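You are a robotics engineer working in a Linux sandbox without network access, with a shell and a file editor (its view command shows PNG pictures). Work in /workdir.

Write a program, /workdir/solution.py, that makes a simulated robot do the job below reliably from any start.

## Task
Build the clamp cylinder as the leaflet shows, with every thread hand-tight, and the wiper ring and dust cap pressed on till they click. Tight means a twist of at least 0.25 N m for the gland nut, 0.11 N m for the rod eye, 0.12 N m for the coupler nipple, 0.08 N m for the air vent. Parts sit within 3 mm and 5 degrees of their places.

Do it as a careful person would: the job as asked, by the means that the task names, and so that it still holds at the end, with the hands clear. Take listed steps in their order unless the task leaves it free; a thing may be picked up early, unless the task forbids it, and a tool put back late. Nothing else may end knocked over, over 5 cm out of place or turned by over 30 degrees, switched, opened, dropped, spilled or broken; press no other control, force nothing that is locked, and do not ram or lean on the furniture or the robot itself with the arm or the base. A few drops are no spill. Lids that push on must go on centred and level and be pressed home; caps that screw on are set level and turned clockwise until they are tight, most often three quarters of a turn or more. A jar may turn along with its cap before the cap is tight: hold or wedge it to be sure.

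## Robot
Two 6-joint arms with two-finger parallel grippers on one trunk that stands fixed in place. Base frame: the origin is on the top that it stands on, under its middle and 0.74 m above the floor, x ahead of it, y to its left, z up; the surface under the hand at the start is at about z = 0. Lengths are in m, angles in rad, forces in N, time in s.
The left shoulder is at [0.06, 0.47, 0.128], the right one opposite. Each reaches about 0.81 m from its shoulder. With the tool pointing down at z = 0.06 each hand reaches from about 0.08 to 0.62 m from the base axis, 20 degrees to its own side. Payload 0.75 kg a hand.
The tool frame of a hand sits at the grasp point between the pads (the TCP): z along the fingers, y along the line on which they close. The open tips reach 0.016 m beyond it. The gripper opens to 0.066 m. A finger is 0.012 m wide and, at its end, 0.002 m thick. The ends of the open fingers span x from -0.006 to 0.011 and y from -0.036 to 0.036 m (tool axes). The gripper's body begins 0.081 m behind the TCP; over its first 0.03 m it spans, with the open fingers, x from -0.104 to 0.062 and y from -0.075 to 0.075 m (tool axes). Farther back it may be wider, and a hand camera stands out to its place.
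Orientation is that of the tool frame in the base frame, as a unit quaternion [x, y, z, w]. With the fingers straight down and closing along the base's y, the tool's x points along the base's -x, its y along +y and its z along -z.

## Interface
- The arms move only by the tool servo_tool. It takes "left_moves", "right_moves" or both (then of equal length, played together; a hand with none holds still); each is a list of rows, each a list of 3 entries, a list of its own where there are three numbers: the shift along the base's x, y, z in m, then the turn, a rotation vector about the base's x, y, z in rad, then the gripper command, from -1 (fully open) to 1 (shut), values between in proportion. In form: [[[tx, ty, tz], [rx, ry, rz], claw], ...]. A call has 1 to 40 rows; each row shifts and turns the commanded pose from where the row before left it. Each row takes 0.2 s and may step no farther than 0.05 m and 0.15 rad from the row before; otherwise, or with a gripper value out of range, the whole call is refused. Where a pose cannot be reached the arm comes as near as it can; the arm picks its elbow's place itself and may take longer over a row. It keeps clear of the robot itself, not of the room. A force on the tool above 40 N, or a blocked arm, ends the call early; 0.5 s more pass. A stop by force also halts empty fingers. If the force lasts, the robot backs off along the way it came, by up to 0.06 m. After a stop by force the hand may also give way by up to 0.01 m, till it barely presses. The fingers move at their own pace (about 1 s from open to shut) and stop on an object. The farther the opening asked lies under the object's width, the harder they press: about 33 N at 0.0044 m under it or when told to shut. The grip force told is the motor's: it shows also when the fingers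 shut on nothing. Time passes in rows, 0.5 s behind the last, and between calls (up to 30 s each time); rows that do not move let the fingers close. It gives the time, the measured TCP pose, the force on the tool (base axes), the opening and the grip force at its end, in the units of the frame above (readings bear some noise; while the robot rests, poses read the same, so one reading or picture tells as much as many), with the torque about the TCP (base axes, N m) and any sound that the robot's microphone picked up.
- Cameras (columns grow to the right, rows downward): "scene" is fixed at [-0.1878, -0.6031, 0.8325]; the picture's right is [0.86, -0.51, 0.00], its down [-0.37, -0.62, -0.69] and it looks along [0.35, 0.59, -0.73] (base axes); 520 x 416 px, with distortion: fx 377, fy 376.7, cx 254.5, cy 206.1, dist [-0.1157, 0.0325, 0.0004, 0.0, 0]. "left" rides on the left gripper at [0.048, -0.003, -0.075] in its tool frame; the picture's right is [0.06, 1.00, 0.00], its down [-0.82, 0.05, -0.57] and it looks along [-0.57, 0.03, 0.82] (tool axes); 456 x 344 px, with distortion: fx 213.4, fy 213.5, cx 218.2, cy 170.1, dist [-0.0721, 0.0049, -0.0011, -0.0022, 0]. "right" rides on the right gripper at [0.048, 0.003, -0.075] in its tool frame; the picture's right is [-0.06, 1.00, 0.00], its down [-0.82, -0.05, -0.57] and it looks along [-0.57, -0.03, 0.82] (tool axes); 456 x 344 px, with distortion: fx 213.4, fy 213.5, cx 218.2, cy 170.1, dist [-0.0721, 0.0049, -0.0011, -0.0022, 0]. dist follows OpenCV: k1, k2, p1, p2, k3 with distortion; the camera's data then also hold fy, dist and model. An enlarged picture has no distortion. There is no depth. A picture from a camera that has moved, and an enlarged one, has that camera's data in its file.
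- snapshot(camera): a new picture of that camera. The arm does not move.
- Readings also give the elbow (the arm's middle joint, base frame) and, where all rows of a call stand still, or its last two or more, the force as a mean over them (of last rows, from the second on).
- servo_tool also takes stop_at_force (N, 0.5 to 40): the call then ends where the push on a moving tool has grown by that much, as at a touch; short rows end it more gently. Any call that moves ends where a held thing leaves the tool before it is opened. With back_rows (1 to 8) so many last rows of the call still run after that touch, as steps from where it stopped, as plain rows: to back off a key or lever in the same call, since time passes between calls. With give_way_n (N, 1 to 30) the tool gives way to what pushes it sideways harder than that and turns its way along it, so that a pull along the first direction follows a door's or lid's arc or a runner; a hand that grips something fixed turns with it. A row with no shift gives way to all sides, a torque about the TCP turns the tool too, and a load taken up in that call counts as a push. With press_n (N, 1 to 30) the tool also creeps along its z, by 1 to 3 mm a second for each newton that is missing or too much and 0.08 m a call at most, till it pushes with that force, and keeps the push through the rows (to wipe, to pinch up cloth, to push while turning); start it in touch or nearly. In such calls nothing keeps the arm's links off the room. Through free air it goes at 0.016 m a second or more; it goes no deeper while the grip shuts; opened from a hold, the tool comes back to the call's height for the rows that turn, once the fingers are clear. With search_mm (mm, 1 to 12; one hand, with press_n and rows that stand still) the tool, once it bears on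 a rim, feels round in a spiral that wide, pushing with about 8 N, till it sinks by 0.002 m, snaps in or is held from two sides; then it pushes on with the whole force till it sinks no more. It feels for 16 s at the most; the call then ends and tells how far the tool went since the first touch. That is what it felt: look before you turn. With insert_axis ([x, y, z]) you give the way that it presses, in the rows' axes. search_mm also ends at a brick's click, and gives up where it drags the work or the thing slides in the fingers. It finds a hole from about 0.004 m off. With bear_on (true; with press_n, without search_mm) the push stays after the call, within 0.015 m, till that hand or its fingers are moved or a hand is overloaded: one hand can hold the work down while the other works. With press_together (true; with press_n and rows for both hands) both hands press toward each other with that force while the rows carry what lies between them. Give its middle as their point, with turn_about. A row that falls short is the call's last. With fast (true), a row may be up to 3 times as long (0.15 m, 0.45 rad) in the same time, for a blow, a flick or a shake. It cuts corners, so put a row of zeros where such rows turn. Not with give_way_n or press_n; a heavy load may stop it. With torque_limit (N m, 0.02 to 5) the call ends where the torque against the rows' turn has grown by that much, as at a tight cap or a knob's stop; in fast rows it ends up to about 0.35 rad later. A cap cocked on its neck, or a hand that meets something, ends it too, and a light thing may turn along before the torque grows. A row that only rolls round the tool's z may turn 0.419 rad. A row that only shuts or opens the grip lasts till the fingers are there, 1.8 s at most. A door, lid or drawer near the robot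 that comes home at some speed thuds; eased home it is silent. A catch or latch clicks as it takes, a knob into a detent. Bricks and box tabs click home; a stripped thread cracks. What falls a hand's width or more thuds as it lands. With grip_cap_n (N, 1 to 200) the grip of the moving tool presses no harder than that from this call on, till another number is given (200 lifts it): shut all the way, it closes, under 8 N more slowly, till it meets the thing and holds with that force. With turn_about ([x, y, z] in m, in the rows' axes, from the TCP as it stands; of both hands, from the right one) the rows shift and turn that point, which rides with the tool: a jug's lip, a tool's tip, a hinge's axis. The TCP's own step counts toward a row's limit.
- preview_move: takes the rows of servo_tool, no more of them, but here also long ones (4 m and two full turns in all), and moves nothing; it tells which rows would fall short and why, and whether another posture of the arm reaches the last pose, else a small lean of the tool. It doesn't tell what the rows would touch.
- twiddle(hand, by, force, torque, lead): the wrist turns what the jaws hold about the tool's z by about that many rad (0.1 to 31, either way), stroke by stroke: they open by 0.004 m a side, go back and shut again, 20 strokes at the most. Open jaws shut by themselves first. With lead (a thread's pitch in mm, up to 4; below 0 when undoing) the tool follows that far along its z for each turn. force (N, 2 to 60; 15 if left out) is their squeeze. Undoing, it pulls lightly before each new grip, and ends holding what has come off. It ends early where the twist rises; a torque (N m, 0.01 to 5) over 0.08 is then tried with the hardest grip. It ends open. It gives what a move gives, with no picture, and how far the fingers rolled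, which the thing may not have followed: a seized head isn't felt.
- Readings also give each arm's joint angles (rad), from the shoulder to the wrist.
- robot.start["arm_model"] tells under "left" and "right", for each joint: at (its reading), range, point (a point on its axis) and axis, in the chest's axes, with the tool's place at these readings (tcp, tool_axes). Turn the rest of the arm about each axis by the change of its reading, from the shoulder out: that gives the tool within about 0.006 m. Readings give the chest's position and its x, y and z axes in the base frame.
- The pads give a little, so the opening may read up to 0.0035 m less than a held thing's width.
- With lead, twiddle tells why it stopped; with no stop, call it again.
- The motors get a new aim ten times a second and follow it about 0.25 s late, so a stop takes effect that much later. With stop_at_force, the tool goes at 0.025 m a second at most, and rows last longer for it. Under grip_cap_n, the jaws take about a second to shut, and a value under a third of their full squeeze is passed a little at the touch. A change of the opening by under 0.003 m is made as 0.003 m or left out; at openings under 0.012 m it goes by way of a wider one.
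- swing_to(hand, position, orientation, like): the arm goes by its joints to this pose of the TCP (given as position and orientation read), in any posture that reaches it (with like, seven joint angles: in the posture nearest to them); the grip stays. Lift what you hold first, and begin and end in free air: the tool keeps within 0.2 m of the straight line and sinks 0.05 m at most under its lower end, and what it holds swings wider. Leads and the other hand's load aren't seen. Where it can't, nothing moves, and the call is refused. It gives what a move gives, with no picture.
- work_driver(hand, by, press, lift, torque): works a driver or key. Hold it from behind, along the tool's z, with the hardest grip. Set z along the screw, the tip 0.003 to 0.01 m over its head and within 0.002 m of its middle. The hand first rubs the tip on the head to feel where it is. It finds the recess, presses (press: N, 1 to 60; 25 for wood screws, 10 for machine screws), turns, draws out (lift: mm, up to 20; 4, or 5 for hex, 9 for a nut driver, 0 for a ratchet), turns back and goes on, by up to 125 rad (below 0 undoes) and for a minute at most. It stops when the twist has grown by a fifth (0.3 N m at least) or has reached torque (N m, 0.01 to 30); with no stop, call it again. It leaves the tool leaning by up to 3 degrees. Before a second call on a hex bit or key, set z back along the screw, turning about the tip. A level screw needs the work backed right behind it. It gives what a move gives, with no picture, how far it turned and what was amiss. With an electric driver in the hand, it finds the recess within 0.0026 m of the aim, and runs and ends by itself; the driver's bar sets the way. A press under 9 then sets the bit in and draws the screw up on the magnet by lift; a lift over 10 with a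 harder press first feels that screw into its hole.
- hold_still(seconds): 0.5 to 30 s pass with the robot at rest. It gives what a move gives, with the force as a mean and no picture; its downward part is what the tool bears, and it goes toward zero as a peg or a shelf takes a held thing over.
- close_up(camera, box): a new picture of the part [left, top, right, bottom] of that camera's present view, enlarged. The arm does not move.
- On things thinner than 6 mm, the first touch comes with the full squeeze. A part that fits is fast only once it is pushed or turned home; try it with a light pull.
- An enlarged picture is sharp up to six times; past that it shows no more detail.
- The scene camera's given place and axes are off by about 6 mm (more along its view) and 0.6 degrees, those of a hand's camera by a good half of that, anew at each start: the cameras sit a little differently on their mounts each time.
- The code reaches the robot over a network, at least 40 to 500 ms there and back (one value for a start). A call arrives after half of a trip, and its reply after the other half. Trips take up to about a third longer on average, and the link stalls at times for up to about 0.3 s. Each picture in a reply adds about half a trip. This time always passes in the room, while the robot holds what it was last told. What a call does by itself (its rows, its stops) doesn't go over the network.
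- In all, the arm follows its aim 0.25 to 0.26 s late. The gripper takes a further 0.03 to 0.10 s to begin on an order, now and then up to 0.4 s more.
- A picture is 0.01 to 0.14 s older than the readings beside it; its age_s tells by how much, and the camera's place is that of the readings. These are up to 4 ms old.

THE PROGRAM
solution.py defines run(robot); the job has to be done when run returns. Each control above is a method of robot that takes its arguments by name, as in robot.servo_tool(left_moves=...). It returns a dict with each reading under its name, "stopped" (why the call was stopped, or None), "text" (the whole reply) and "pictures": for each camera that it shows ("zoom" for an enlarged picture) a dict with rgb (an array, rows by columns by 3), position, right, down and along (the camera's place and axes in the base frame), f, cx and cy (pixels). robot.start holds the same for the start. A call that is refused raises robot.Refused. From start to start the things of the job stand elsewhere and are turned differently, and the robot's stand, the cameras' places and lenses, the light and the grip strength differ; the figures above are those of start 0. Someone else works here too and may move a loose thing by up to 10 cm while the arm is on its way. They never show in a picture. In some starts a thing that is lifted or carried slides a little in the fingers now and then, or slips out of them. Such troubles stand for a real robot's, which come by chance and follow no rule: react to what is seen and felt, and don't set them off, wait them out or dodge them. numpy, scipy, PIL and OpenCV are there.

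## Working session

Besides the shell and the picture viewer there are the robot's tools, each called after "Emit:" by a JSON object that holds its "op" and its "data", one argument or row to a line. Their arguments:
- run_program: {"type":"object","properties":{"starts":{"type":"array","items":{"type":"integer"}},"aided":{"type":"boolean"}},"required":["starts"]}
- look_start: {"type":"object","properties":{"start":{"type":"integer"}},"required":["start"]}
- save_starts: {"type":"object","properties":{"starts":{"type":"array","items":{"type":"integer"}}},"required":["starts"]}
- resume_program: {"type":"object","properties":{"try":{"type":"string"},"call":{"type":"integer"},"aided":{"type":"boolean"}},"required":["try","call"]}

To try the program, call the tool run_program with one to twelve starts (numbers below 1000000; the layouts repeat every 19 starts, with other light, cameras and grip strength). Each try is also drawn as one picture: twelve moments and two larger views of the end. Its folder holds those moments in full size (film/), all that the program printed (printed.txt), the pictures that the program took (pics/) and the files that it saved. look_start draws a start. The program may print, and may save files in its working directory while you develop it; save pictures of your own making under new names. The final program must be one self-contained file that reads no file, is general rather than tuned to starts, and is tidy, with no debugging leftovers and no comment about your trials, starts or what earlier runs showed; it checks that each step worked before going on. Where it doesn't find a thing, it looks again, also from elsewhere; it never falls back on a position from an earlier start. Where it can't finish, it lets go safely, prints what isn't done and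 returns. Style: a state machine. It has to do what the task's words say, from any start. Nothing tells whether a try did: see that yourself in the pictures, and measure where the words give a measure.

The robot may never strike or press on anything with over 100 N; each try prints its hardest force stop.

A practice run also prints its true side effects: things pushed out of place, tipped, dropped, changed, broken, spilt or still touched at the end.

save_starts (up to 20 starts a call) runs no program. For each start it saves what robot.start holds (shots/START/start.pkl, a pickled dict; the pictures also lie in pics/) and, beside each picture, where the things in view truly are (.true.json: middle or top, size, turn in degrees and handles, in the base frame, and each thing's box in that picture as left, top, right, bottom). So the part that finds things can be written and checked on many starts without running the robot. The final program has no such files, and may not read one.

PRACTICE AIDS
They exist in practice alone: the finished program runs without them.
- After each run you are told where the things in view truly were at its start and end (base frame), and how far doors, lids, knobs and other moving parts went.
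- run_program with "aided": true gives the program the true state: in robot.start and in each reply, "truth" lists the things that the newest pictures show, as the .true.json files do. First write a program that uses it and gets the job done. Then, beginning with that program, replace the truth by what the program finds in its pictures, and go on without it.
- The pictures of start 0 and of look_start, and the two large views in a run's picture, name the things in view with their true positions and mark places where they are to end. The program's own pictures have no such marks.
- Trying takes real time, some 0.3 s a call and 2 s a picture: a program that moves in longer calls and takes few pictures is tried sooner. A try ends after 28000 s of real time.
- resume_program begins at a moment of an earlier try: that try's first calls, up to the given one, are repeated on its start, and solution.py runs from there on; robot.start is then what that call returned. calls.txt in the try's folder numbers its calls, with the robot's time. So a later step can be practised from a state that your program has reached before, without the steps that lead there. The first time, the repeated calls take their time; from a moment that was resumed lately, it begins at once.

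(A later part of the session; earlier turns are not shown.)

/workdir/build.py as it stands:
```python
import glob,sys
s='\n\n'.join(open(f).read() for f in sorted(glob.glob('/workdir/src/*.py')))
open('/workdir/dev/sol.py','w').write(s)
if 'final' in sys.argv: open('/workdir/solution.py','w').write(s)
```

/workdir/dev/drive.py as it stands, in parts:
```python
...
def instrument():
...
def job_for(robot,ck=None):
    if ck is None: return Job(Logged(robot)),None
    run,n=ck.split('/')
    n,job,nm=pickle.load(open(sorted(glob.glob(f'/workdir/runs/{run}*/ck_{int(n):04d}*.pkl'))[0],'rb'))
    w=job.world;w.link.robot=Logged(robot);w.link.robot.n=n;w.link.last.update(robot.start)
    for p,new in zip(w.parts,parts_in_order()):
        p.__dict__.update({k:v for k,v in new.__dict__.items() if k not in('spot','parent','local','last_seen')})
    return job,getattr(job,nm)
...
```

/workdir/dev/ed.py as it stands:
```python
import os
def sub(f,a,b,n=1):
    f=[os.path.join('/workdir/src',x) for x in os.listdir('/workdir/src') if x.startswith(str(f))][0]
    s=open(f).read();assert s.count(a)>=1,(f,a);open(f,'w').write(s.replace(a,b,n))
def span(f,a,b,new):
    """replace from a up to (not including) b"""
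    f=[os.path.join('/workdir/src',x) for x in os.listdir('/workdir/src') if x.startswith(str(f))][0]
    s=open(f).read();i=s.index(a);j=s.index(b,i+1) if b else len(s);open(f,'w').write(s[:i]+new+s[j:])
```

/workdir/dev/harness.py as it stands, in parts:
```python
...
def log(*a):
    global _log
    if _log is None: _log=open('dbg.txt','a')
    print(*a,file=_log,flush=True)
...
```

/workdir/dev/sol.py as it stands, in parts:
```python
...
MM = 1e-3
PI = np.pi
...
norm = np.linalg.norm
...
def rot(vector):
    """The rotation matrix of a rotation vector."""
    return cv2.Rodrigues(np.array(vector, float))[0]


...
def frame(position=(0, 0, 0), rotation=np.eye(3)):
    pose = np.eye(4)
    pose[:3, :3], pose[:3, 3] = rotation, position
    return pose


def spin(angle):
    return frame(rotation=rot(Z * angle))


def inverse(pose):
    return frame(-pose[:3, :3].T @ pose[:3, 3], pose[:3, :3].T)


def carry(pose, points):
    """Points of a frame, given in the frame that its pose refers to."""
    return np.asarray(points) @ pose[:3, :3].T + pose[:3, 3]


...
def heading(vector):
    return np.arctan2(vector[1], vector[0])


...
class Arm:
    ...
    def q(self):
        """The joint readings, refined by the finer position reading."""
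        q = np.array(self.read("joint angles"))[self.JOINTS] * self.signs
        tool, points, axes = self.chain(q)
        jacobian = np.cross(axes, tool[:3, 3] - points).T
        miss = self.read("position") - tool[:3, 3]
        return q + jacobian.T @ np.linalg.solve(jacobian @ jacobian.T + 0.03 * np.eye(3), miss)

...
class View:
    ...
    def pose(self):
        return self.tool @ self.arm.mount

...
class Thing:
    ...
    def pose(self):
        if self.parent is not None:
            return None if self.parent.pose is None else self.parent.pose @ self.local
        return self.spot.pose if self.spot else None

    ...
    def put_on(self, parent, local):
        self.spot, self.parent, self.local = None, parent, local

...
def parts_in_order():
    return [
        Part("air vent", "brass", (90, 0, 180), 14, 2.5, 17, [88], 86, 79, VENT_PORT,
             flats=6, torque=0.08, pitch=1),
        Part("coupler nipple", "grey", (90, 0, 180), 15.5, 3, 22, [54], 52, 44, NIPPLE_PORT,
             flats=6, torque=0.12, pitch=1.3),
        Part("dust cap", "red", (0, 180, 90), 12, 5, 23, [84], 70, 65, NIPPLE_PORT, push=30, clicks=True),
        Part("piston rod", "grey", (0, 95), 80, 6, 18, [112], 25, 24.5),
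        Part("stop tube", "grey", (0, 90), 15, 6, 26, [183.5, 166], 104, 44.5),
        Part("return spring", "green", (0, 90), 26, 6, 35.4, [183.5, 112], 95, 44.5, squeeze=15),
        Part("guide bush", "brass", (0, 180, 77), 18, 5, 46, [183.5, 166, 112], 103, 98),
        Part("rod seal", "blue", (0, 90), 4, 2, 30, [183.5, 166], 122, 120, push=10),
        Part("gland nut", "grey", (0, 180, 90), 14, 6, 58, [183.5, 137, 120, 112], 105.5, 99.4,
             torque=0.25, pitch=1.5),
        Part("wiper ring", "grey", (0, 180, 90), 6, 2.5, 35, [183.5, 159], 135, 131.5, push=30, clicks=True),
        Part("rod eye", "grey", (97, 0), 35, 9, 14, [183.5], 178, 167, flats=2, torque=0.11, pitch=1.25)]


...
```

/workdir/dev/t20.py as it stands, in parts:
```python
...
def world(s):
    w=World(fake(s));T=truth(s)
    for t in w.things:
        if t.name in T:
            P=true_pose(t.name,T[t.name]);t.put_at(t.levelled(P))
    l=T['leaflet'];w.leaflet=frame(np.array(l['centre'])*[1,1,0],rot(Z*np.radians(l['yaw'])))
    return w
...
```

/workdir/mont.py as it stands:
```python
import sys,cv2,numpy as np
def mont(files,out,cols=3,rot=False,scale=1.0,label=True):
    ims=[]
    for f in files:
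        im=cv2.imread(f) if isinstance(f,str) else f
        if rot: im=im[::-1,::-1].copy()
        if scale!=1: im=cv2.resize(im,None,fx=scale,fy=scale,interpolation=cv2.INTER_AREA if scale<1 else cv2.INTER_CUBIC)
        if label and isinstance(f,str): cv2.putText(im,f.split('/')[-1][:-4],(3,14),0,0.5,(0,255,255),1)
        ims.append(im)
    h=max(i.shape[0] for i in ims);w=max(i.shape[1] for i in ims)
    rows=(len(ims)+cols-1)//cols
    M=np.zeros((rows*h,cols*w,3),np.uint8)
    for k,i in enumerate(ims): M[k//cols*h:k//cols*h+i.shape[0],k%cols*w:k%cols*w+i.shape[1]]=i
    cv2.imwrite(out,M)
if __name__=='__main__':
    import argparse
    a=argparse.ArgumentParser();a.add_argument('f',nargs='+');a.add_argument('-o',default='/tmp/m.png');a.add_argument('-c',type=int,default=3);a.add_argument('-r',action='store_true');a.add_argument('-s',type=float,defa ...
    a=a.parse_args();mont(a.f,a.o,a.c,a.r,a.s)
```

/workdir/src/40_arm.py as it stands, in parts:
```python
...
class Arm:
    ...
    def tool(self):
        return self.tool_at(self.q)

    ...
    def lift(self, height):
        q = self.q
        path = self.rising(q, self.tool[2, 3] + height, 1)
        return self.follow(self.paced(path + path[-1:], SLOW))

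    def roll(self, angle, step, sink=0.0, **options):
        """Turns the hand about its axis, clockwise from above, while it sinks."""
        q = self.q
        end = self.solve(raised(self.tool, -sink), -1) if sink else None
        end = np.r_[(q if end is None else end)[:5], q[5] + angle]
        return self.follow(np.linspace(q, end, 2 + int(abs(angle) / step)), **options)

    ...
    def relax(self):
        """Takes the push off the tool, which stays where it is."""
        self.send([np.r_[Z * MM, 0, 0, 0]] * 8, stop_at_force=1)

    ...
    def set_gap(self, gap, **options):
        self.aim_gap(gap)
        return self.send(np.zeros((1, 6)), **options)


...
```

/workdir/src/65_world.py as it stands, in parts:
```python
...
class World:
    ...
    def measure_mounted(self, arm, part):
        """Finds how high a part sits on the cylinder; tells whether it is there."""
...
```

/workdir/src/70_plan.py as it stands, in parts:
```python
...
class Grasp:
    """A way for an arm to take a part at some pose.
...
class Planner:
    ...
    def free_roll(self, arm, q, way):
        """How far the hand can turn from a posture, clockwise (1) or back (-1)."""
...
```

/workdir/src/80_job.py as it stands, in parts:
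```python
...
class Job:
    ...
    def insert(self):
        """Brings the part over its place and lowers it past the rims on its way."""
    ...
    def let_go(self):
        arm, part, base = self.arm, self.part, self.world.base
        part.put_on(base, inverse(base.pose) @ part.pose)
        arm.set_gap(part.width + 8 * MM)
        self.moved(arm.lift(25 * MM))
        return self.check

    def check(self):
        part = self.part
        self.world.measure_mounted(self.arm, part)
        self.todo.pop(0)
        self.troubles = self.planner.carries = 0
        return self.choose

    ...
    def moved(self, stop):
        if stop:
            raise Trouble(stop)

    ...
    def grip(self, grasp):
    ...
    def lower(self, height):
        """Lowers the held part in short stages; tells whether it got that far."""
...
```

Emit:
{"op": "run_program", "data": {
  "starts": [13,18]
}}

```text
start 13: the program ran to its end; ended at 163 s after 102 calls; force stops 0; side effects: hc vent is still touched; picture: runs/034_start13/film.png
truly, at the start (base frame, m): cylinder body middle [0.213, -0.006, 0.056], turned 180.0 degrees; piston rod middle [0.277, 0.096, 0.08], turned 48.0 degrees; stop tube middle [0.199, 0.459, 0.015], turned 110.0 degrees; guide bush middle [0.001, 0.095, 0.011], turned -156.0 degrees; rod seal middle [0.199, 0.193, 0.004], turned -24.0 degrees; coupler nipple middle [0.077, 0.158, 0.011], turned 133.0 degrees; air vent middle [0.254, -0.271, 0.009], turned -154.0 degrees; dust cap middle [0.302, -0.263, 0.011], turned -76.0 degrees; gland nut middle [0.162, -0.136, 0.02], turned 151.0 degrees; wiper ring middle [0.19, -0.23, 0.006], turned 4.0 degrees; rod eye middle [0.128, -0.233, 0.011], turned 98.0 degrees;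 leaflet middle [0.438, 0.256, 0.133], turned -96.0 degrees; fitting holder middle [0.05, -0.175, 0.01], turned -90.0 degrees
truly, at the end (base frame, m): cylinder body middle [0.213, -0.006, 0.056], turned 180.0 degrees; piston rod middle [0.277, 0.096, 0.08], turned 48.0 degrees; stop tube middle [0.199, 0.459, 0.015], turned 110.0 degrees; return spring middle [0.072, 0.093, 0.027], turned -47.0 degrees; guide bush middle [0.001, 0.095, 0.011], turned -156.0 degrees; rod seal middle [0.199, 0.193, 0.004], turned -24.0 degrees; coupler nipple middle [0.077, 0.158, 0.011], turned 133.0 degrees; air vent middle [0.285, -0.005, 0.102], turned 105.0 degrees; dust cap middle [0.302, -0.263, 0.011], turned -76.0 degrees; gland nut middle [0.162, -0.136, 0.02], turned 151.0 degrees; wiper ring middle [0.19, -0.23, 0.006], turned 4.0 degrees; rod eye middle [0.128, -0.233, 0.011], turned 98.0 degrees; leaflet middle [0.438, 0.256, 0.133], turned -96.0 degrees; fitting holder middle [0.05, -0.175, 0.01], turned -90.0 degrees

start 18: the program ran to its end; ended at 169 s after 99 calls; force stops 0; side effects: hc vent is still touched; picture: runs/034_start18/film.png
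truly, at the start (base frame, m): cylinder body middle [0.237, -0.069, 0.056], turned -25.0 degrees; piston rod middle [0.085, 0.034, 0.08], turned 169.0 degrees; stop tube middle [0.286, 0.18, 0.015], turned -157.0 degrees; return spring middle [0.303, 0.082, 0.027], turned 64.0 degrees; guide bush middle [0.219, 0.198, 0.011], turned -122.0 degrees; rod seal middle [0.179, 0.105, 0.004], turned -89.0 degrees; coupler nipple middle [0.232, 0.107, 0.011], turned -32.0 degrees; air vent middle [0.255, -0.388, 0.009], turned 174.0 degrees; dust cap middle [0.338, -0.187, 0.011], turned 115.0 degrees; gland nut middle [0.145, -0.355, 0.02], turned 26.0 degrees; wiper ring middle [0.09, -0.068, 0.006], turned -103.0 degrees; rod eye middle [0.219, -0.215, 0.011], turned 35.0 degrees; leaflet middle [0.483, 0.087, 0.133], turned -80.0 degrees; fitting holder middle [0.1, -0.225, 0.01], turned -90.0 degrees
truly, at the end (base frame, m): cylinder body middle [0.237, -0.069, 0.056], turned -25.0 degrees; piston rod middle [0.085, 0.034, 0.08], turned 169.0 degrees; stop tube middle [0.286, 0.18, 0.015], turned -157.0 degrees; return spring middle [0.303, 0.082, 0.027], turned 64.0 degrees; guide bush middle [0.219, 0.198, 0.011], turned -122.0 degrees; rod seal middle [0.179, 0.105, 0.004], turned -89.0 degrees; coupler nipple middle [0.232, 0.107, 0.011], turned -32.0 degrees; air vent middle [0.172, -0.039, 0.099], turned 179.0 degrees; dust cap middle [0.338, -0.187, 0.011], turned 115.0 degrees; gland nut middle [0.145, -0.355, 0.02], turned 26.0 degrees; wiper ring middle [0.09, -0.068, 0.006], turned -103.0 degrees; rod eye middle [0.219, -0.215, 0.011], turned 35.0 degrees; fitting holder middle [0.1, -0.225, 0.01], turned -90.0 degrees; leaflet middle [0.483, 0.087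, 0.133], turned -80.0 degrees
```

```bash
cd /workdir/runs; for s in 13 18; do sed -n '/== choose/,$p' 034_start$s/dbg.txt | cut -c1-190; done; cd 034_start13; python3 /workdir/mont.py v_*.png ../034_start18/v_*.png -c 5 -s 0.65 -o /tmp/a.png
```

```text
== choose air vent call 65 t102 [ 266.8 -283.8    8.5] tilt 90.0
   plan right yaw -1.14 lean 0.87 turn 1.6 ease 0.43 gap 39.6 mounts False cpu 1.3
== pick air vent call 65 t102 [ 266.8 -283.8    8.5] tilt 90.0
   66 t113 servo r 37  [ 254.6 -272.4   64.8] F 1 1 2 Tz -0.03 roll 2.555 gap 40.0 0   
   zoom 67 air vent q0.81 e0.71 n163 [ 260.6 -270.     8.8] [ 0.6  0.4  0.2  2.3  2.5 30.1]
   68 t114 servo r 4  [ 254.3 -273.    37.3] F 1 1 2 Tz -0.02 roll 2.597 gap 40.0 0   
   69 t115 servo r 2  [ 254.3 -272.4   28.9] F -0 2 2 Tz -0.02 roll 2.616 gap 40.0 0   
   70 t116 servo r 1  [ 253.9 -271.6   24.2] F -1 1 2 Tz 0.02 roll 2.62 gap 40.0 0   
   71 t117 servo r 1  [ 254.2 -273.2   22.8] F -1 -2 2 Tz 0.07 roll 2.62 gap 40.0 0   
     settled True [ 0.1  0.4  5.3 -5.4 -5.1  7.1] -> [-0.  -0.3 -0.9  3.   3.5  0. ] in 2
   72 t118 servo r 1 {'grip_cap_n': 200} [ 254.1 -273.2   22.7] F -2 -3 1 Tz 0.05 roll 2.623 gap 18.4 31   
   73 t120 servo r 7  [ 253.4 -275.1   59.7] F 0 -1 -4 Tz 0.03 roll 2.559 gap 18.4 31   
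   74 HELD air vent True e [0.73] n [147] [-7.2  0.6 22.9] axis [ 646.9  -11.9 -762.5] change [ -0.    0.6  -0.5  -4.    1.4 -10.9]
== set_down air vent call 74 t120 [ 266.9 -285.3   46.5] tilt 90.7
   75 t127 servo r 24  [ 281.6 -183.9   60.4] F -0 2 2 Tz -0.05 roll 0.251 gap 18.4 31   
   76 HELD air vent True e [0.76] n [150] [-7.3  0.6 22.9] axis [ 649.7  -11.9 -760.1] change [-0.  -0.  -0.   2.  -3.7 -2.3]
   77 t129 servo r 3  [ 281.2 -184.8   40.4] F 1 1 2 Tz -0.01 roll 0.237 gap 18.4 31   
   78 t130 servo r 1  [ 281.1 -185.2   34.9] F 1 1 2 Tz -0.04 roll 0.234 gap 18.4 31   
     settled True [ 0.3  0.1  1.4  1.1 -0.6 -2.1] -> [ 0.3  0.1  1.4  1.1 -0.6 -2.1] in 0
   79 t130 servo r 1  [ 281.1 -185.    32.9] F 0 0 2 Tz -0.01 roll 0.234 gap 18.4 31   
   80 t131 servo r 1  [ 281.1 -185.1   31.1] F -0 2 2 Tz 0.01 roll 0.234 gap 18.4 31   
   81 t132 servo r 1  [ 280.4 -185.6   28.4] F 0 1 2 Tz -0.01 roll 0.232 gap 18.4 31   
   82 t133 servo r 1  [ 280.4 -185.7   28.2] F -0 2 2 Tz -0.02 roll 0.227 gap 35.3 0   
   83 t135 servo r 7  [ 279.6 -187.3   62.1] F -0 -0 -3 Tz 0.05 roll 0.246 gap 35.3 0   
   zoom 84 air vent q0.76 e0.78 n168 [ 275.  -185.3   14. ] [ 0.3  0.2 -1.   4.1  1.4 -4. ]
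== choose air vent call 84 t135 [ 274.9 -185.3    0. ] tilt 0.0
   plan right yaw 1.05 lean 0 turn 0.0 ease 0.98 gap 37.0 mounts True cpu 1.1
== pick air vent call 84 t135 [ 274.9 -185.3    0. ] tilt 0.0
   85 t140 servo r 12  [ 272.8 -192.3   74.9] F 1 1 2 Tz -0.04 roll -0.159 gap 38.2 0   
   zoom 86 air vent q0.83 e0.73 n153 [ 274.3 -185.7   14.9] [-0.6 -0.4 -0.1  1.1  1.8 -7.3]
   87 t142 servo r 5  [ 271.8 -192.6   42.3] F 2 0 2 Tz 0.07 roll -0.157 gap 38.2 0   
   88 t143 servo r 2  [ 271.  -191.7   32.7] F 1 -1 2 Tz 0.0 roll -0.143 gap 38.2 0   
   89 t143 servo r 1  [ 270.8 -192.2   28.8] F 1 0 3 Tz -0.02 roll -0.143 gap 38.2 0   
     settled True [-0.5  0.8  4.2 -6.4  2.1 -0.7] -> [-0.8  0.4  0.4  2.  -5.1  0. ] in 1
   90 t145 servo r 1 {'grip_cap_n': 200} [ 270.5 -192.    27.8] F -0 -0 3 Tz -0.02 roll -0.152 gap 15.8 31   
   91 t147 servo r 7  [ 269.1 -193.8   63.4] F -1 -0 -4 Tz 0.0 roll -0.152 gap 15.8 31   
   92 HELD air vent True e [0.68] n [120] [ 0.2 -0.  26.9] axis [  15.    21.8 -999.7] change [ -0.6  -0.   -0.1  21.4 -21.6 -12.9]
== insert air vent call 92 t147 [ 272.8 -186.6   35.5] tilt 1.2
   93 t155 servo r 32  [290.4 -14.2 133.3] F 3 4 1 Tz 0.0 roll -2.829 gap 15.8 32   
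   94 HELD air vent True e [0.66] n [120] [ 0.2 -0.1 26.9] axis [  18.2   23.6 -999.6] change [-0.  -0.1 -0.   1.7 -3.3  4.3]
   zoom 95 cylinder body q0.80 e0.77 n202 [217.7  -5.1  56.9] [-0.2 -0.6  0.4  2.   0.5  0.6]
   96 t157 servo r 4  [289.1 -12.  122.9] F 3 6 2 Tz 0.04 roll -2.829 gap 15.8 31   
   97 t158 servo r 1  [287.4 -13.5 117.2] F 4 7 0 Tz 0.06 roll -2.829 gap 15.8 31   
     lower to 92.0 True [ 0.7 -0.1 88.9]
   98 t159 servo r 1  [287.4 -13.3 117.1] F 4 7 -1 Tz 0.08 roll -2.829 gap 15.8 31   
   99 t160 servo r 1  [286.8 -14.4 117.8] F 1 0 -4 Tz 0.07 roll -2.824 gap 15.8 32   
   100 t161 servo r 1  [288.4 -13.7 120.2] F 1 0 -2 Tz -0.02 roll -2.82 gap 15.8 31   
     settled True [-0.6  0.1 -3.1 -2.   3.2  2.9] -> [ 0.3 -0.1 -0.1 -2.1 -2.1 -5.9] in 3
   101 t162 servo r 2  [289.  -13.  118.6] F 1 2 -0 Tz -0.06 roll -2.829 gap 15.8 31   
   102 t163 servo r 2  [287.9 -12.9 115. ] F 2 5 4 Tz 0.08 roll -2.827 gap 15.8 31   
     lower to 86.0 True [ 0.2 -0.8 86.7]
     lower to 86.0 True [ 0.2 -0.8 86.7]
== fasten air vent call 102 t163 [289.   -3.6  86.7] tilt 0.2
== screw air vent call 102 t163 [289.   -3.6  86.7] tilt 0.2
== choose air vent call 66 t106 [ 263.2 -401.3    8.5] tilt 90.0
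   plan right yaw -1.65 lean 0.87 turn 1.6 ease 0.71 gap 39.6 mounts False cpu 1.3
== pick air vent call 66 t106 [ 263.2 -401.3    8.5] tilt 90.0
   67 t117 servo r 40  [ 253.4 -334.9   94.1] F -0 1 2 Tz 0.04 roll 1.763 gap 40.0 0   
   68 t120 servo r 9  [ 252.2 -386.8   64.3] F 1 2 2 Tz -0.03 roll 2.717 gap 40.0 0   
   zoom 69 air vent q0.77 e0.72 n163 [ 263.7 -386.2    8.2] [-0.8  0.1 -0.4  5.2  0.1 -1.7]
   70 t122 servo r 4  [ 253.7 -389.    38.9] F -1 1 2 Tz -0.02 roll 2.772 gap 40.0 0   
   71 t123 servo r 2  [ 253.5 -389.8   28.8] F 0 1 3 Tz -0.02 roll 2.786 gap 40.0 0   
   72 t124 servo r 1  [ 254.  -389.1   24.5] F -0 0 2 Tz 0.06 roll 2.789 gap 40.0 0   
     settled True [-0.2 -1.   4.4 -8.5  2.7  0.6] -> [ 0.2 -0.2  0.1 -3.4  3.1  2.5] in 1
   73 t125 servo r 1 {'grip_cap_n': 200} [ 254.1 -388.8   24. ] F 1 2 2 Tz 0.04 roll 2.789 gap 18.2 33   
   74 t127 servo r 7  [ 253.  -390.    60.9] F -1 -0 -4 Tz -0.02 roll 2.74 gap 18.2 33   
   75 HELD air vent True e [0.7] n [146] [-6.6  0.3 24. ] axis [ 652.9   -1.4 -757.5] change [  0.3   0.3  -0.1 -15.4 -11.4  13.6]
== set_down air vent call 75 t127 [ 262.7 -402.7   46. ] tilt 90.8
   76 t134 servo r 26  [ 308.9 -347.7   59. ] F 1 1 2 Tz -0.03 roll -0.019 gap 18.2 33   
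   77 HELD air vent True e [0.74] n [146] [-6.4  0.3 23.8] axis [ 650.7   -1.3 -759.4] change [ 0.2  0.  -0.1  1.   2.9 -1. ]
   78 t136 servo r 3  [ 305.7 -349.    41.8] F 2 1 1 Tz -0.06 roll -0.021 gap 18.2 33   
   79 t137 servo r 1  [ 306.3 -348.8   34.8] F 2 0 1 Tz 0.01 roll -0.021 gap 18.2 33   
     settled True [ 0.   0.1  1.2  1.9 -2.5 -1.3] -> [ 0.   0.1  1.2  1.9 -2.5 -1.3] in 0
   80 t138 servo r 1  [ 306.1 -348.7   32.1] F -0 0 1 Tz -0.06 roll -0.021 gap 18.2 33   
   81 t138 servo r 1  [ 306.4 -348.6   30.6] F 1 0 2 Tz -0.05 roll -0.021 gap 18.2 33   
   82 t139 servo r 1  [ 306.5 -348.7   28.8] F 1 0 3 Tz -0.03 roll -0.021 gap 18.2 33   
   83 t140 servo r 1  [ 306.1 -348.8   27.7] F -0 0 2 Tz -0.05 roll -0.021 gap 36.1 0   
   84 t142 servo r 7  [ 304.4 -349.7   63.7] F -1 0 -4 Tz -0.01 roll -0.024 gap 36.1 0   
   zoom 85 air vent q0.79 e0.66 n176 [ 305.2 -349.8   14.2] [-0.   0.1 -0.8  5.6  4.  -5.3]
== choose air vent call 85 t142 [ 305.1 -349.7    0. ] tilt 0.0
   plan right yaw -0.03 lean 0 turn 0.0 ease 0.95 gap 37.0 mounts True cpu 1.1
== pick air vent call 85 t142 [ 305.1 -349.7    0. ] tilt 0.0
   86 t147 servo r 12  [ 297.6 -355.    72. ] F 1 0 2 Tz 0.03 roll 0.494 gap 36.1 0   
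   zoom 87 air vent q0.74 e0.56 n153 [ 305.2 -350.4   14.8] [ 0.  -0.7 -0.2  1.  -0.8  5.9]
   88 t149 servo r 4  [ 295.8 -356.3   41.7] F 1 1 3 Tz -0.07 roll 0.494 gap 36.1 0   
   89 t150 servo r 2  [ 295.8 -356.1   32.8] F 0 2 3 Tz -0.04 roll 0.489 gap 36.1 0   
   90 t151 servo r 1  [ 295.9 -357.3   27.7] F 1 1 2 Tz -0.03 roll 0.487 gap 36.1 0   
     settled True [-0.4  0.2  4.7  2.4  4.5 -4.1] -> [-0.3 -0.8 -0.4  1.9 -3.5  0.9] in 1
   91 t152 servo r 1 {'grip_cap_n': 200} [ 295.3 -357.5   27. ] F -0 -1 2 Tz -0.02 roll 0.489 gap 15.7 33   
   92 t154 servo r 7  [ 294.1 -356.9   64.5] F 0 -1 -4 Tz 0.04 roll 0.494 gap 15.7 33   
   93 HELD air vent True e [0.62] n [122] [-0.4  0.5 26.7] axis [   7.3  -11.2 -999.9] change [ -0.2   0.5   0.2 -11.5  -7.2   3.1]
== insert air vent call 93 t154 [ 304.4 -351.    37.5] tilt 0.3
   94 t164 servo r 40  [182.1 -55.7 195.3] F -2 -8 -3 Tz -0.07 roll -2.81 gap 15.7 33   
   95 t166 servo r 3  [178.4 -48.9 134.5] F 1 2 2 Tz -0.05 roll -2.869 gap 15.7 33   
   96 HELD air vent True e [0.7] n [121] [-0.1  0.5 28.3] axis [ -10.6   -6.2 -999.9] change [ 0.3 -0.   1.6  5.  17.8 -5. ]
   zoom 97 cylinder body q0.86 e0.82 n417 [238.9 -67.1  57.9] [-0.3  0.2  1.4  1.3  1.7 -0.1]
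   98 t168 servo r 4  [176.6 -49.7 122.6] F 0 1 2 Tz -0.01 roll -2.869 gap 15.7 33   
     lower to 92.0 True [ 0.5  0.1 92.3]
     settled True [ 0.4 -0.1  0.3  2.4 -2.1 -0.4] -> [ 0.4 -0.1  0.3  2.4 -2.1 -0.4] in 0
   99 t169 servo r 2  [176.1 -50.1 114.6] F 1 -0 1 Tz -0.04 roll -2.869 gap 15.7 33   
     lower to 86.0 True [ 0.3 -0.7 84.2]
     lower to 86.0 True [ 0.3 -0.7 84.2]
== fasten air vent call 99 t169 [173.8 -38.9  84.2] tilt 0.5
== screw air vent call 99 t169 [173.8 -38.9  84.2] tilt 0.5
```

View /tmp/a.png

```text
read_image /tmp/a.png failed: ret.returncode=1, ret.stderr=b'convert: the picture is 1480x4746 pixels; each side may be at most 4096\n'
```

```bash
cd /workdir/runs/034_start13; python3 /workdir/mont.py v_006[7-9]*.png v_00[7-9]*.png -c 4 -s 0.7 -o /tmp/a.png; ls ck*; ls ../034_start18/ck*
```

```text
ck_0065_choose_vent.pkl
ck_0074_set_down_vent.pkl
ck_0084_choose_vent.pkl
ck_0092_insert_vent.pkl
ck_0102_fasten_vent.pkl
../034_start18/ck_0066_choose_vent.pkl
../034_start18/ck_0075_set_down_vent.pkl
../034_start18/ck_0085_choose_vent.pkl
../034_start18/ck_0093_insert_vent.pkl
../034_start18/ck_0099_fasten_vent.pkl
```

View /tmp/a.png

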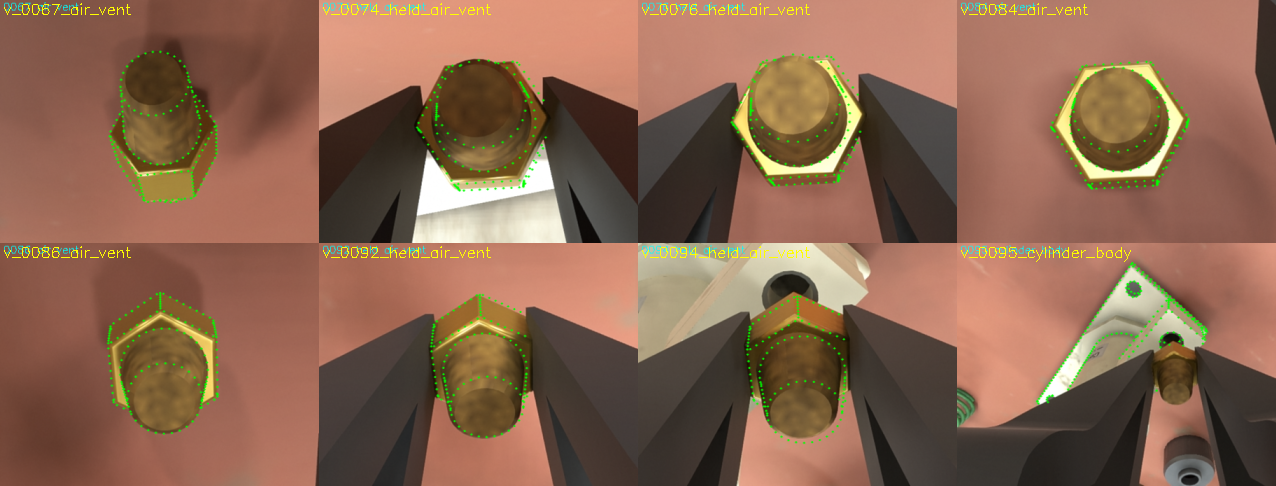

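```bash
cd /workdir && cat > solution.py <<'E'
import sys; sys.path.insert(0,'/workdir/dev')
from drive import *
def regrip(j):
    w,arm,p=j.world,j.arm,j.part;b=w.base
    p.put_on(b,inverse(b.pose)@p.pose)
    arm.set_gap(2*norm(p.points[:,:2],axis=1).max()+7*MM)
    back=j.planner.free_roll(arm,arm.q,-1);st=2*PI/(p.flats or 24);back=back//st*st
    arm.roll(-back,.4)
    w.measure_mounted(arm,p)
    yaw=heading(-arm.tool[:3,0]);d=(heading(p.pose[:3,0])-yaw+st/2)%st-st/2
    g=Grasp(arm,p,frame(carry(b.pose,p.port+Z*p.local[2,3]),spin(yaw+d)[:3,:3]),yaw+d)
    j.grip(g)
def run(robot):
    instrument();j,_=job_for(robot,'034_start18/99');arm,p=j.arm,j.part
    j.lower(.079)
    for k in range(12):
        end=arm.q[5]+j.planner.free_roll(arm,arm.q,1);T=[]
        while arm.q[5]<end-.05:
            a=min(.5,end-arm.q[5]);arm.roll(a,.1,p.pitch*a/2/PI);T.append((round(j.height*1e3,1),arm.twist))
            if arm.twist>.25: break
        log('STROKE',T)
        if arm.twist>.25: break
        regrip(j)
    for k in range(25):
        arm.roll(.03,.1);log('FINE',arm.q[5].round(3),arm.twist,j.world.link.heard)
    arm.set_gap(.03);p.put_on(j.world.base,inverse(j.world.base.pose)@p.pose);arm.lift(.025);j.world.measure_mounted(arm,p)
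E
```

```text
(no output)
```

Emit:
{"op": "resume_program", "data": {
  "try": "034_start18",
  "call": 99
}}

```text
start 18: the program crashed; ended at 201 s after 21 calls; force stops 0; side effects: none; picture: runs/035_start18/film.png
truly, at the start (base frame, m): cylinder body middle [0.237, -0.069, 0.056], turned -25.0 degrees; piston rod middle [0.085, 0.034, 0.08], turned 169.0 degrees; stop tube middle [0.286, 0.18, 0.015], turned -157.0 degrees; return spring middle [0.303, 0.082, 0.027], turned 64.0 degrees; guide bush middle [0.219, 0.198, 0.011], turned -122.0 degrees; rod seal middle [0.179, 0.105, 0.004], turned -89.0 degrees; coupler nipple middle [0.232, 0.107, 0.011], turned -32.0 degrees; air vent middle [0.255, -0.388, 0.009], turned 174.0 degrees; dust cap middle [0.338, -0.187, 0.011], turned 115.0 degrees; gland nut middle [0.145, -0.355, 0.02], turned 26.0 degrees; wiper ring middle [0.09, -0.068, 0.006], turned -103.0 degrees; rod eye middle [0.219, -0.215, 0.011], turned 35.0 degrees; leaflet middle [0.483, 0.087, 0.133], turned -80.0 degrees; fitting holder middle [0.1, -0.225, 0.01], turned -90.0 degrees
truly, at the end (base frame, m): cylinder body middle [0.239, -0.05, 0.056], turned -36.0 degrees; piston rod middle [0.085, 0.034, 0.08], turned 169.0 degrees; stop tube middle [0.286, 0.18, 0.015], turned -157.0 degrees; return spring middle [0.303, 0.082, 0.027], turned 64.0 degrees; guide bush middle [0.219, 0.198, 0.011], turned -122.0 degrees; rod seal middle [0.179, 0.105, 0.004], turned -89.0 degrees; coupler nipple middle [0.232, 0.107, 0.011], turned -32.0 degrees; air vent middle [0.181, -0.008, 0.098], turned 167.0 degrees; dust cap middle [0.338, -0.187, 0.011], turned 115.0 degrees; gland nut middle [0.145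, -0.355, 0.02], turned 26.0 degrees; wiper ring middle [0.09, -0.068, 0.006], turned -103.0 degrees; rod eye middle [0.219, -0.215, 0.011], turned 35.0 degrees; fitting holder middle [0.1, -0.225, 0.01], turned -90.0 degrees; leaflet middle [0.483, 0.087, 0.133], turned -80.0 degrees
Traceback (most recent call last):
  File "solution.py", line 23, in run
    regrip(j)
    ~~~~~~^^^
  File "solution.py", line 12, in regrip
    j.grip(g)
    ~~~~~~^^^
  File "/workdir/dev/sol.py", line 1742, in grip
    raise Trouble(f"the fingers did not close on the {part}")
sol.Trouble: the fingers did not close on the air vent
```

```bash
cd /workdir/runs/035_start18; cut -c1-200 dbg.txt; python3 /workdir/mont.py v_*.png film/0[5-9]*.png film/1*.png -c 4 -s 0.7 -o /tmp/a.png
```

```text
   100 t170 servo r 2  [176.3 -50.1 114.4] F 1 -0 12 Tz 0.03 roll -2.875 gap 15.7 33   
   101 t171 servo r 2  [176.3 -50.3 114.2] F 0 -4 16 Tz 0.05 roll -2.876 gap 15.7 33   
     lower to 79.0 False [ 0.3 -0.3 84. ]
   102 t173 servo r 6  [176.3 -50.3 114. ] F 1 -5 17 Tz 0.12 roll -2.377 gap 15.7 33   
   103 t175 servo r 6  [176.3 -50.7 114.3] F 0 -4 16 Tz 0.13 roll -1.885 gap 15.7 33   
   104 t176 servo r 6  [176.3 -50.7 114.1] F 1 -5 17 Tz 0.13 roll -1.389 gap 15.7 33   
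   105 t178 servo r 6  [176.3 -50.8 113.9] F 0 -4 16 Tz 0.11 roll -0.892 gap 15.7 34   
   106 t180 servo r 6  [176.4 -50.7 113.6] F 1 -4 14 Tz 0.14 roll -0.394 gap 15.7 33   
   107 t182 servo r 6  [176.4 -50.7 113.3] F 1 -4 15 Tz 0.12 roll 0.103 gap 16.0 33   
   108 t184 servo r 6  [176.5 -50.6 113.1] F 1 -3 14 Tz 0.11 roll 0.599 gap 16.0 33   
   109 t186 servo r 6  [176.6 -50.6 112.7] F 1 -3 15 Tz 0.12 roll 1.094 gap 16.0 33   
   110 t188 servo r 6  [176.6 -50.7 112.4] F 1 -7 13 Tz 0.14 roll 1.595 gap 16.0 33   
   111 t189 servo r 6  [176.7 -50.7 112.1] F -0 -5 14 Tz 0.18 roll 2.084 gap 15.7 33   
   112 t191 servo r 6  [176.6 -50.3 111.6] F 1 -3 14 Tz 0.14 roll 2.58 gap 16.0 33   
   113 t193 servo r 4  [176.6 -49.9 111.4] F 0 -5 11 Tz 0.13 roll 2.951 gap 16.0 34   
STROKE [(np.float64(83.9), 0.12), (np.float64(84.1), 0.13), (np.float64(83.9), 0.13), (np.float64(83.7), 0.11), (np.float64(83.4), 0.14), (np.float64(83.2), 0.12), (np.float64(83.0), 0.11), (np.float6
   114 t194 servo r 1  [174.9 -48.4 107.9] F 0 -0 9 Tz 0.07 roll 2.96 gap 26.9 0   
   115 t197 servo r 14  [180.  -54.1 102.3] F -1 -8 0 Tz -0.1 roll -2.276 gap 27.2 0   
   116 MOUNTED air vent False e [-0.01, 0.06] n [160, 133] [-60.   0.  79.] axis [   0.    0. 1000.] change [  0.9  -1.4  -2.2 -54.7 -63.9   0.1]
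   117 t198 servo r 1  [169.8 -45.9 109.7] F -2 -6 -2 Tz 0.05 roll -2.25 gap 27.4 0   
   118 t199 servo r 1  [174.6 -48.4 109.4] F 0 2 2 Tz 0.04 roll -2.241 gap 27.4 0   
   119 t200 servo r 1  [175.9 -50.6 109.2] F 1 3 0 Tz 0.1 roll -2.236 gap 27.4 0   
     settled True [  4.7  -4.1  -6.3  58.8  56.3 -31.8] -> [ 0.2 -0.1  0.9 -7.6 -2.7  0.5] in 3
   120 t201 servo r 1 {'grip_cap_n': 200} [175.6 -50.5 108.6] F 2 5 1 Tz 0.04 roll -2.236 gap 0.0 24   
```

View /tmp/a.png

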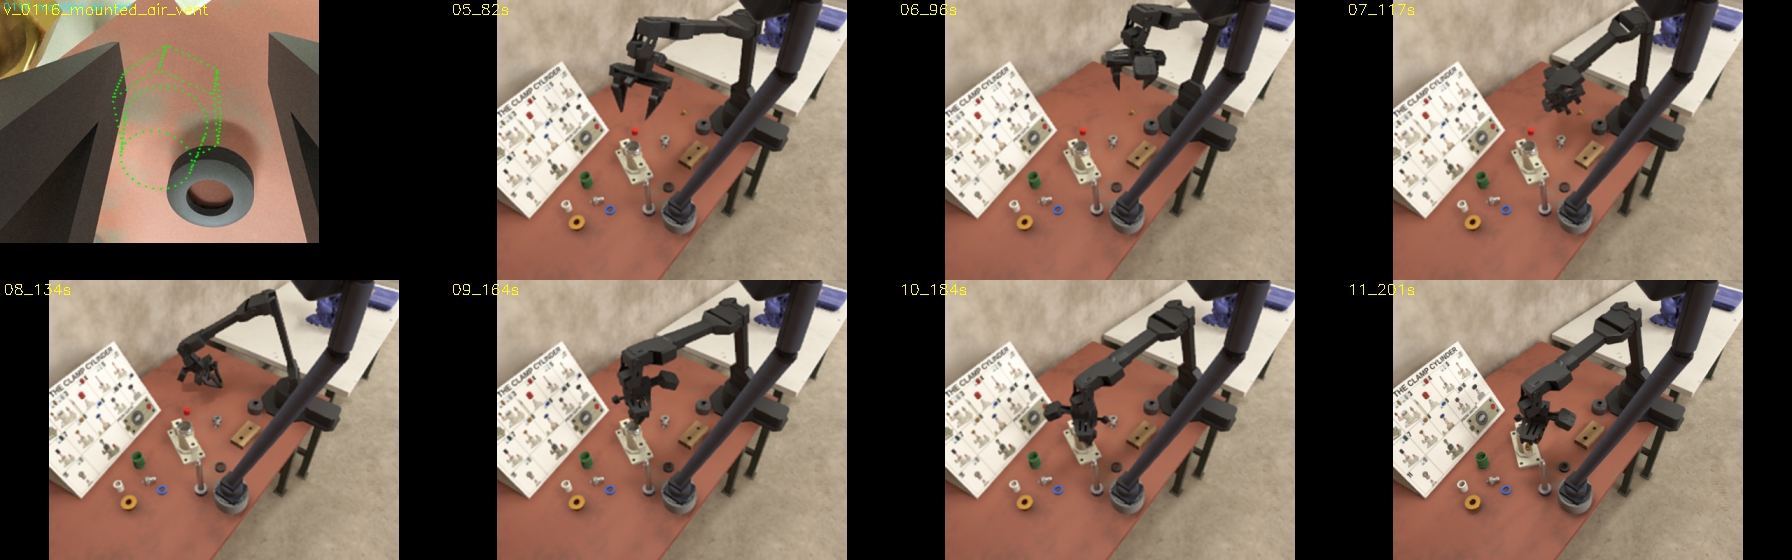

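```bash
cd /workdir/dev && python3 - <<'E'
from ed import *
sub(60,"[88], 86, 79","[88], 84, 79")
sub(80,'''    def check(self):''','''    def regrip(self):
        """Takes the part anew where it sits, with the hand turned back as far as it goes."""
        world, arm, part = self.world, self.arm, self.part
        step = 2 * PI / (part.flats or 60)
        yaw = heading(-arm.tool[:3, 0])
        skew = (heading(part.pose[:3, 0]) - yaw) % step
        back = skew + (self.planner.free_roll(arm, arm.q, -1) - skew) // step * step
        self.moved(arm.roll(-back, 0.4))
        if not world.measure_mounted(arm, part):
            return self.check
        yaw += back
        yaw += (heading(part.pose[:3, 0]) - yaw + step / 2) % step - step / 2
        self.grip(Grasp(arm, part, frame(part.pose[:3, 3], rot(Z * yaw)), yaw))
        return self.fasten

    def check(self):''')
sub(80,"arm.set_gap(part.width + 8 * MM)","arm.set_gap(part.width + (16 if part.flats else 8) * MM)")
E
cd ..; python3 build.py; cat > solution.py <<'E'
import sys; sys.path.insert(0,'/workdir/dev')
from drive import *
def run(robot):
    instrument();j,_=job_for(robot,'034_start18/99');arm,p=j.arm,j.part
    for k in range(12):
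        end=arm.q[5]+j.planner.free_roll(arm,arm.q,1);T=[]
        while arm.q[5]<end-.05:
            a=min(.5 if k>2 else 2,end-arm.q[5])
            if k==0: arm.roll(a,.14,press_n=3)
            else: arm.roll(a,.1,p.pitch*a/2/PI)
            T.append((float(round(j.height*1e3,1)),arm.twist))
            if arm.twist>.25: break
        log('STROKE',T)
        if arm.twist>.25: break
        if k==0: arm.relax()
        j.let_go();j.regrip()
    for k in range(25):
        arm.roll(.03,.1);log('FINE',arm.q[5].round(3),arm.twist,j.world.link.heard)
    j.let_go();j.world.measure_mounted(arm,p)
E
```

```text
(no output)
```

Emit:
{"op": "resume_program", "data": {
  "try": "034_start18",
  "call": 99
}}

```text
start 18: the program ran to its end; ended at 309 s after 88 calls; force stops 0; side effects: none; picture: runs/036_start18/film.png
truly, at the start (base frame, m): cylinder body middle [0.237, -0.069, 0.056], turned -25.0 degrees; piston rod middle [0.085, 0.034, 0.08], turned 169.0 degrees; stop tube middle [0.286, 0.18, 0.015], turned -157.0 degrees; return spring middle [0.303, 0.082, 0.027], turned 64.0 degrees; guide bush middle [0.219, 0.198, 0.011], turned -122.0 degrees; rod seal middle [0.179, 0.105, 0.004], turned -89.0 degrees; coupler nipple middle [0.232, 0.107, 0.011], turned -32.0 degrees; air vent middle [0.255, -0.388, 0.009], turned 174.0 degrees; dust cap middle [0.338, -0.187, 0.011], turned 115.0 degrees; gland nut middle [0.145, -0.355, 0.02], turned 26.0 degrees; wiper ring middle [0.09, -0.068, 0.006], turned -103.0 degrees; rod eye middle [0.219, -0.215, 0.011], turned 35.0 degrees; leaflet middle [0.483, 0.087, 0.133], turned -80.0 degrees; fitting holder middle [0.1, -0.225, 0.01], turned -90.0 degrees
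truly, at the end (base frame, m): cylinder body middle [0.236, -0.071, 0.056], turned -24.0 degrees; piston rod middle [0.085, 0.034, 0.08], turned 169.0 degrees; stop tube middle [0.286, 0.18, 0.015], turned -157.0 degrees; return spring middle [0.303, 0.082, 0.027], turned 64.0 degrees; guide bush middle [0.219, 0.198, 0.011], turned -122.0 degrees; rod seal middle [0.179, 0.105, 0.004], turned -89.0 degrees; coupler nipple middle [0.232, 0.107, 0.011], turned -32.0 degrees; air vent middle [0.17, -0.042, 0.095], turned -180.0 degrees; dust cap middle [0.338, -0.187, 0.011], turned 115.0 degrees; gland nut middle [0.145, -0.355, 0.02], turned 26.0 degrees; wiper ring middle [0.09, -0.068, 0.006], turned -103.0 degrees; rod eye middle [0.219, -0.215, 0.011], turned 35.0 degrees; fitting holder middle [0.1, -0.225, 0.01], turned -90.0 degrees; leaflet middle [0.483, 0.087, 0.133], turned -80.0 degrees
```

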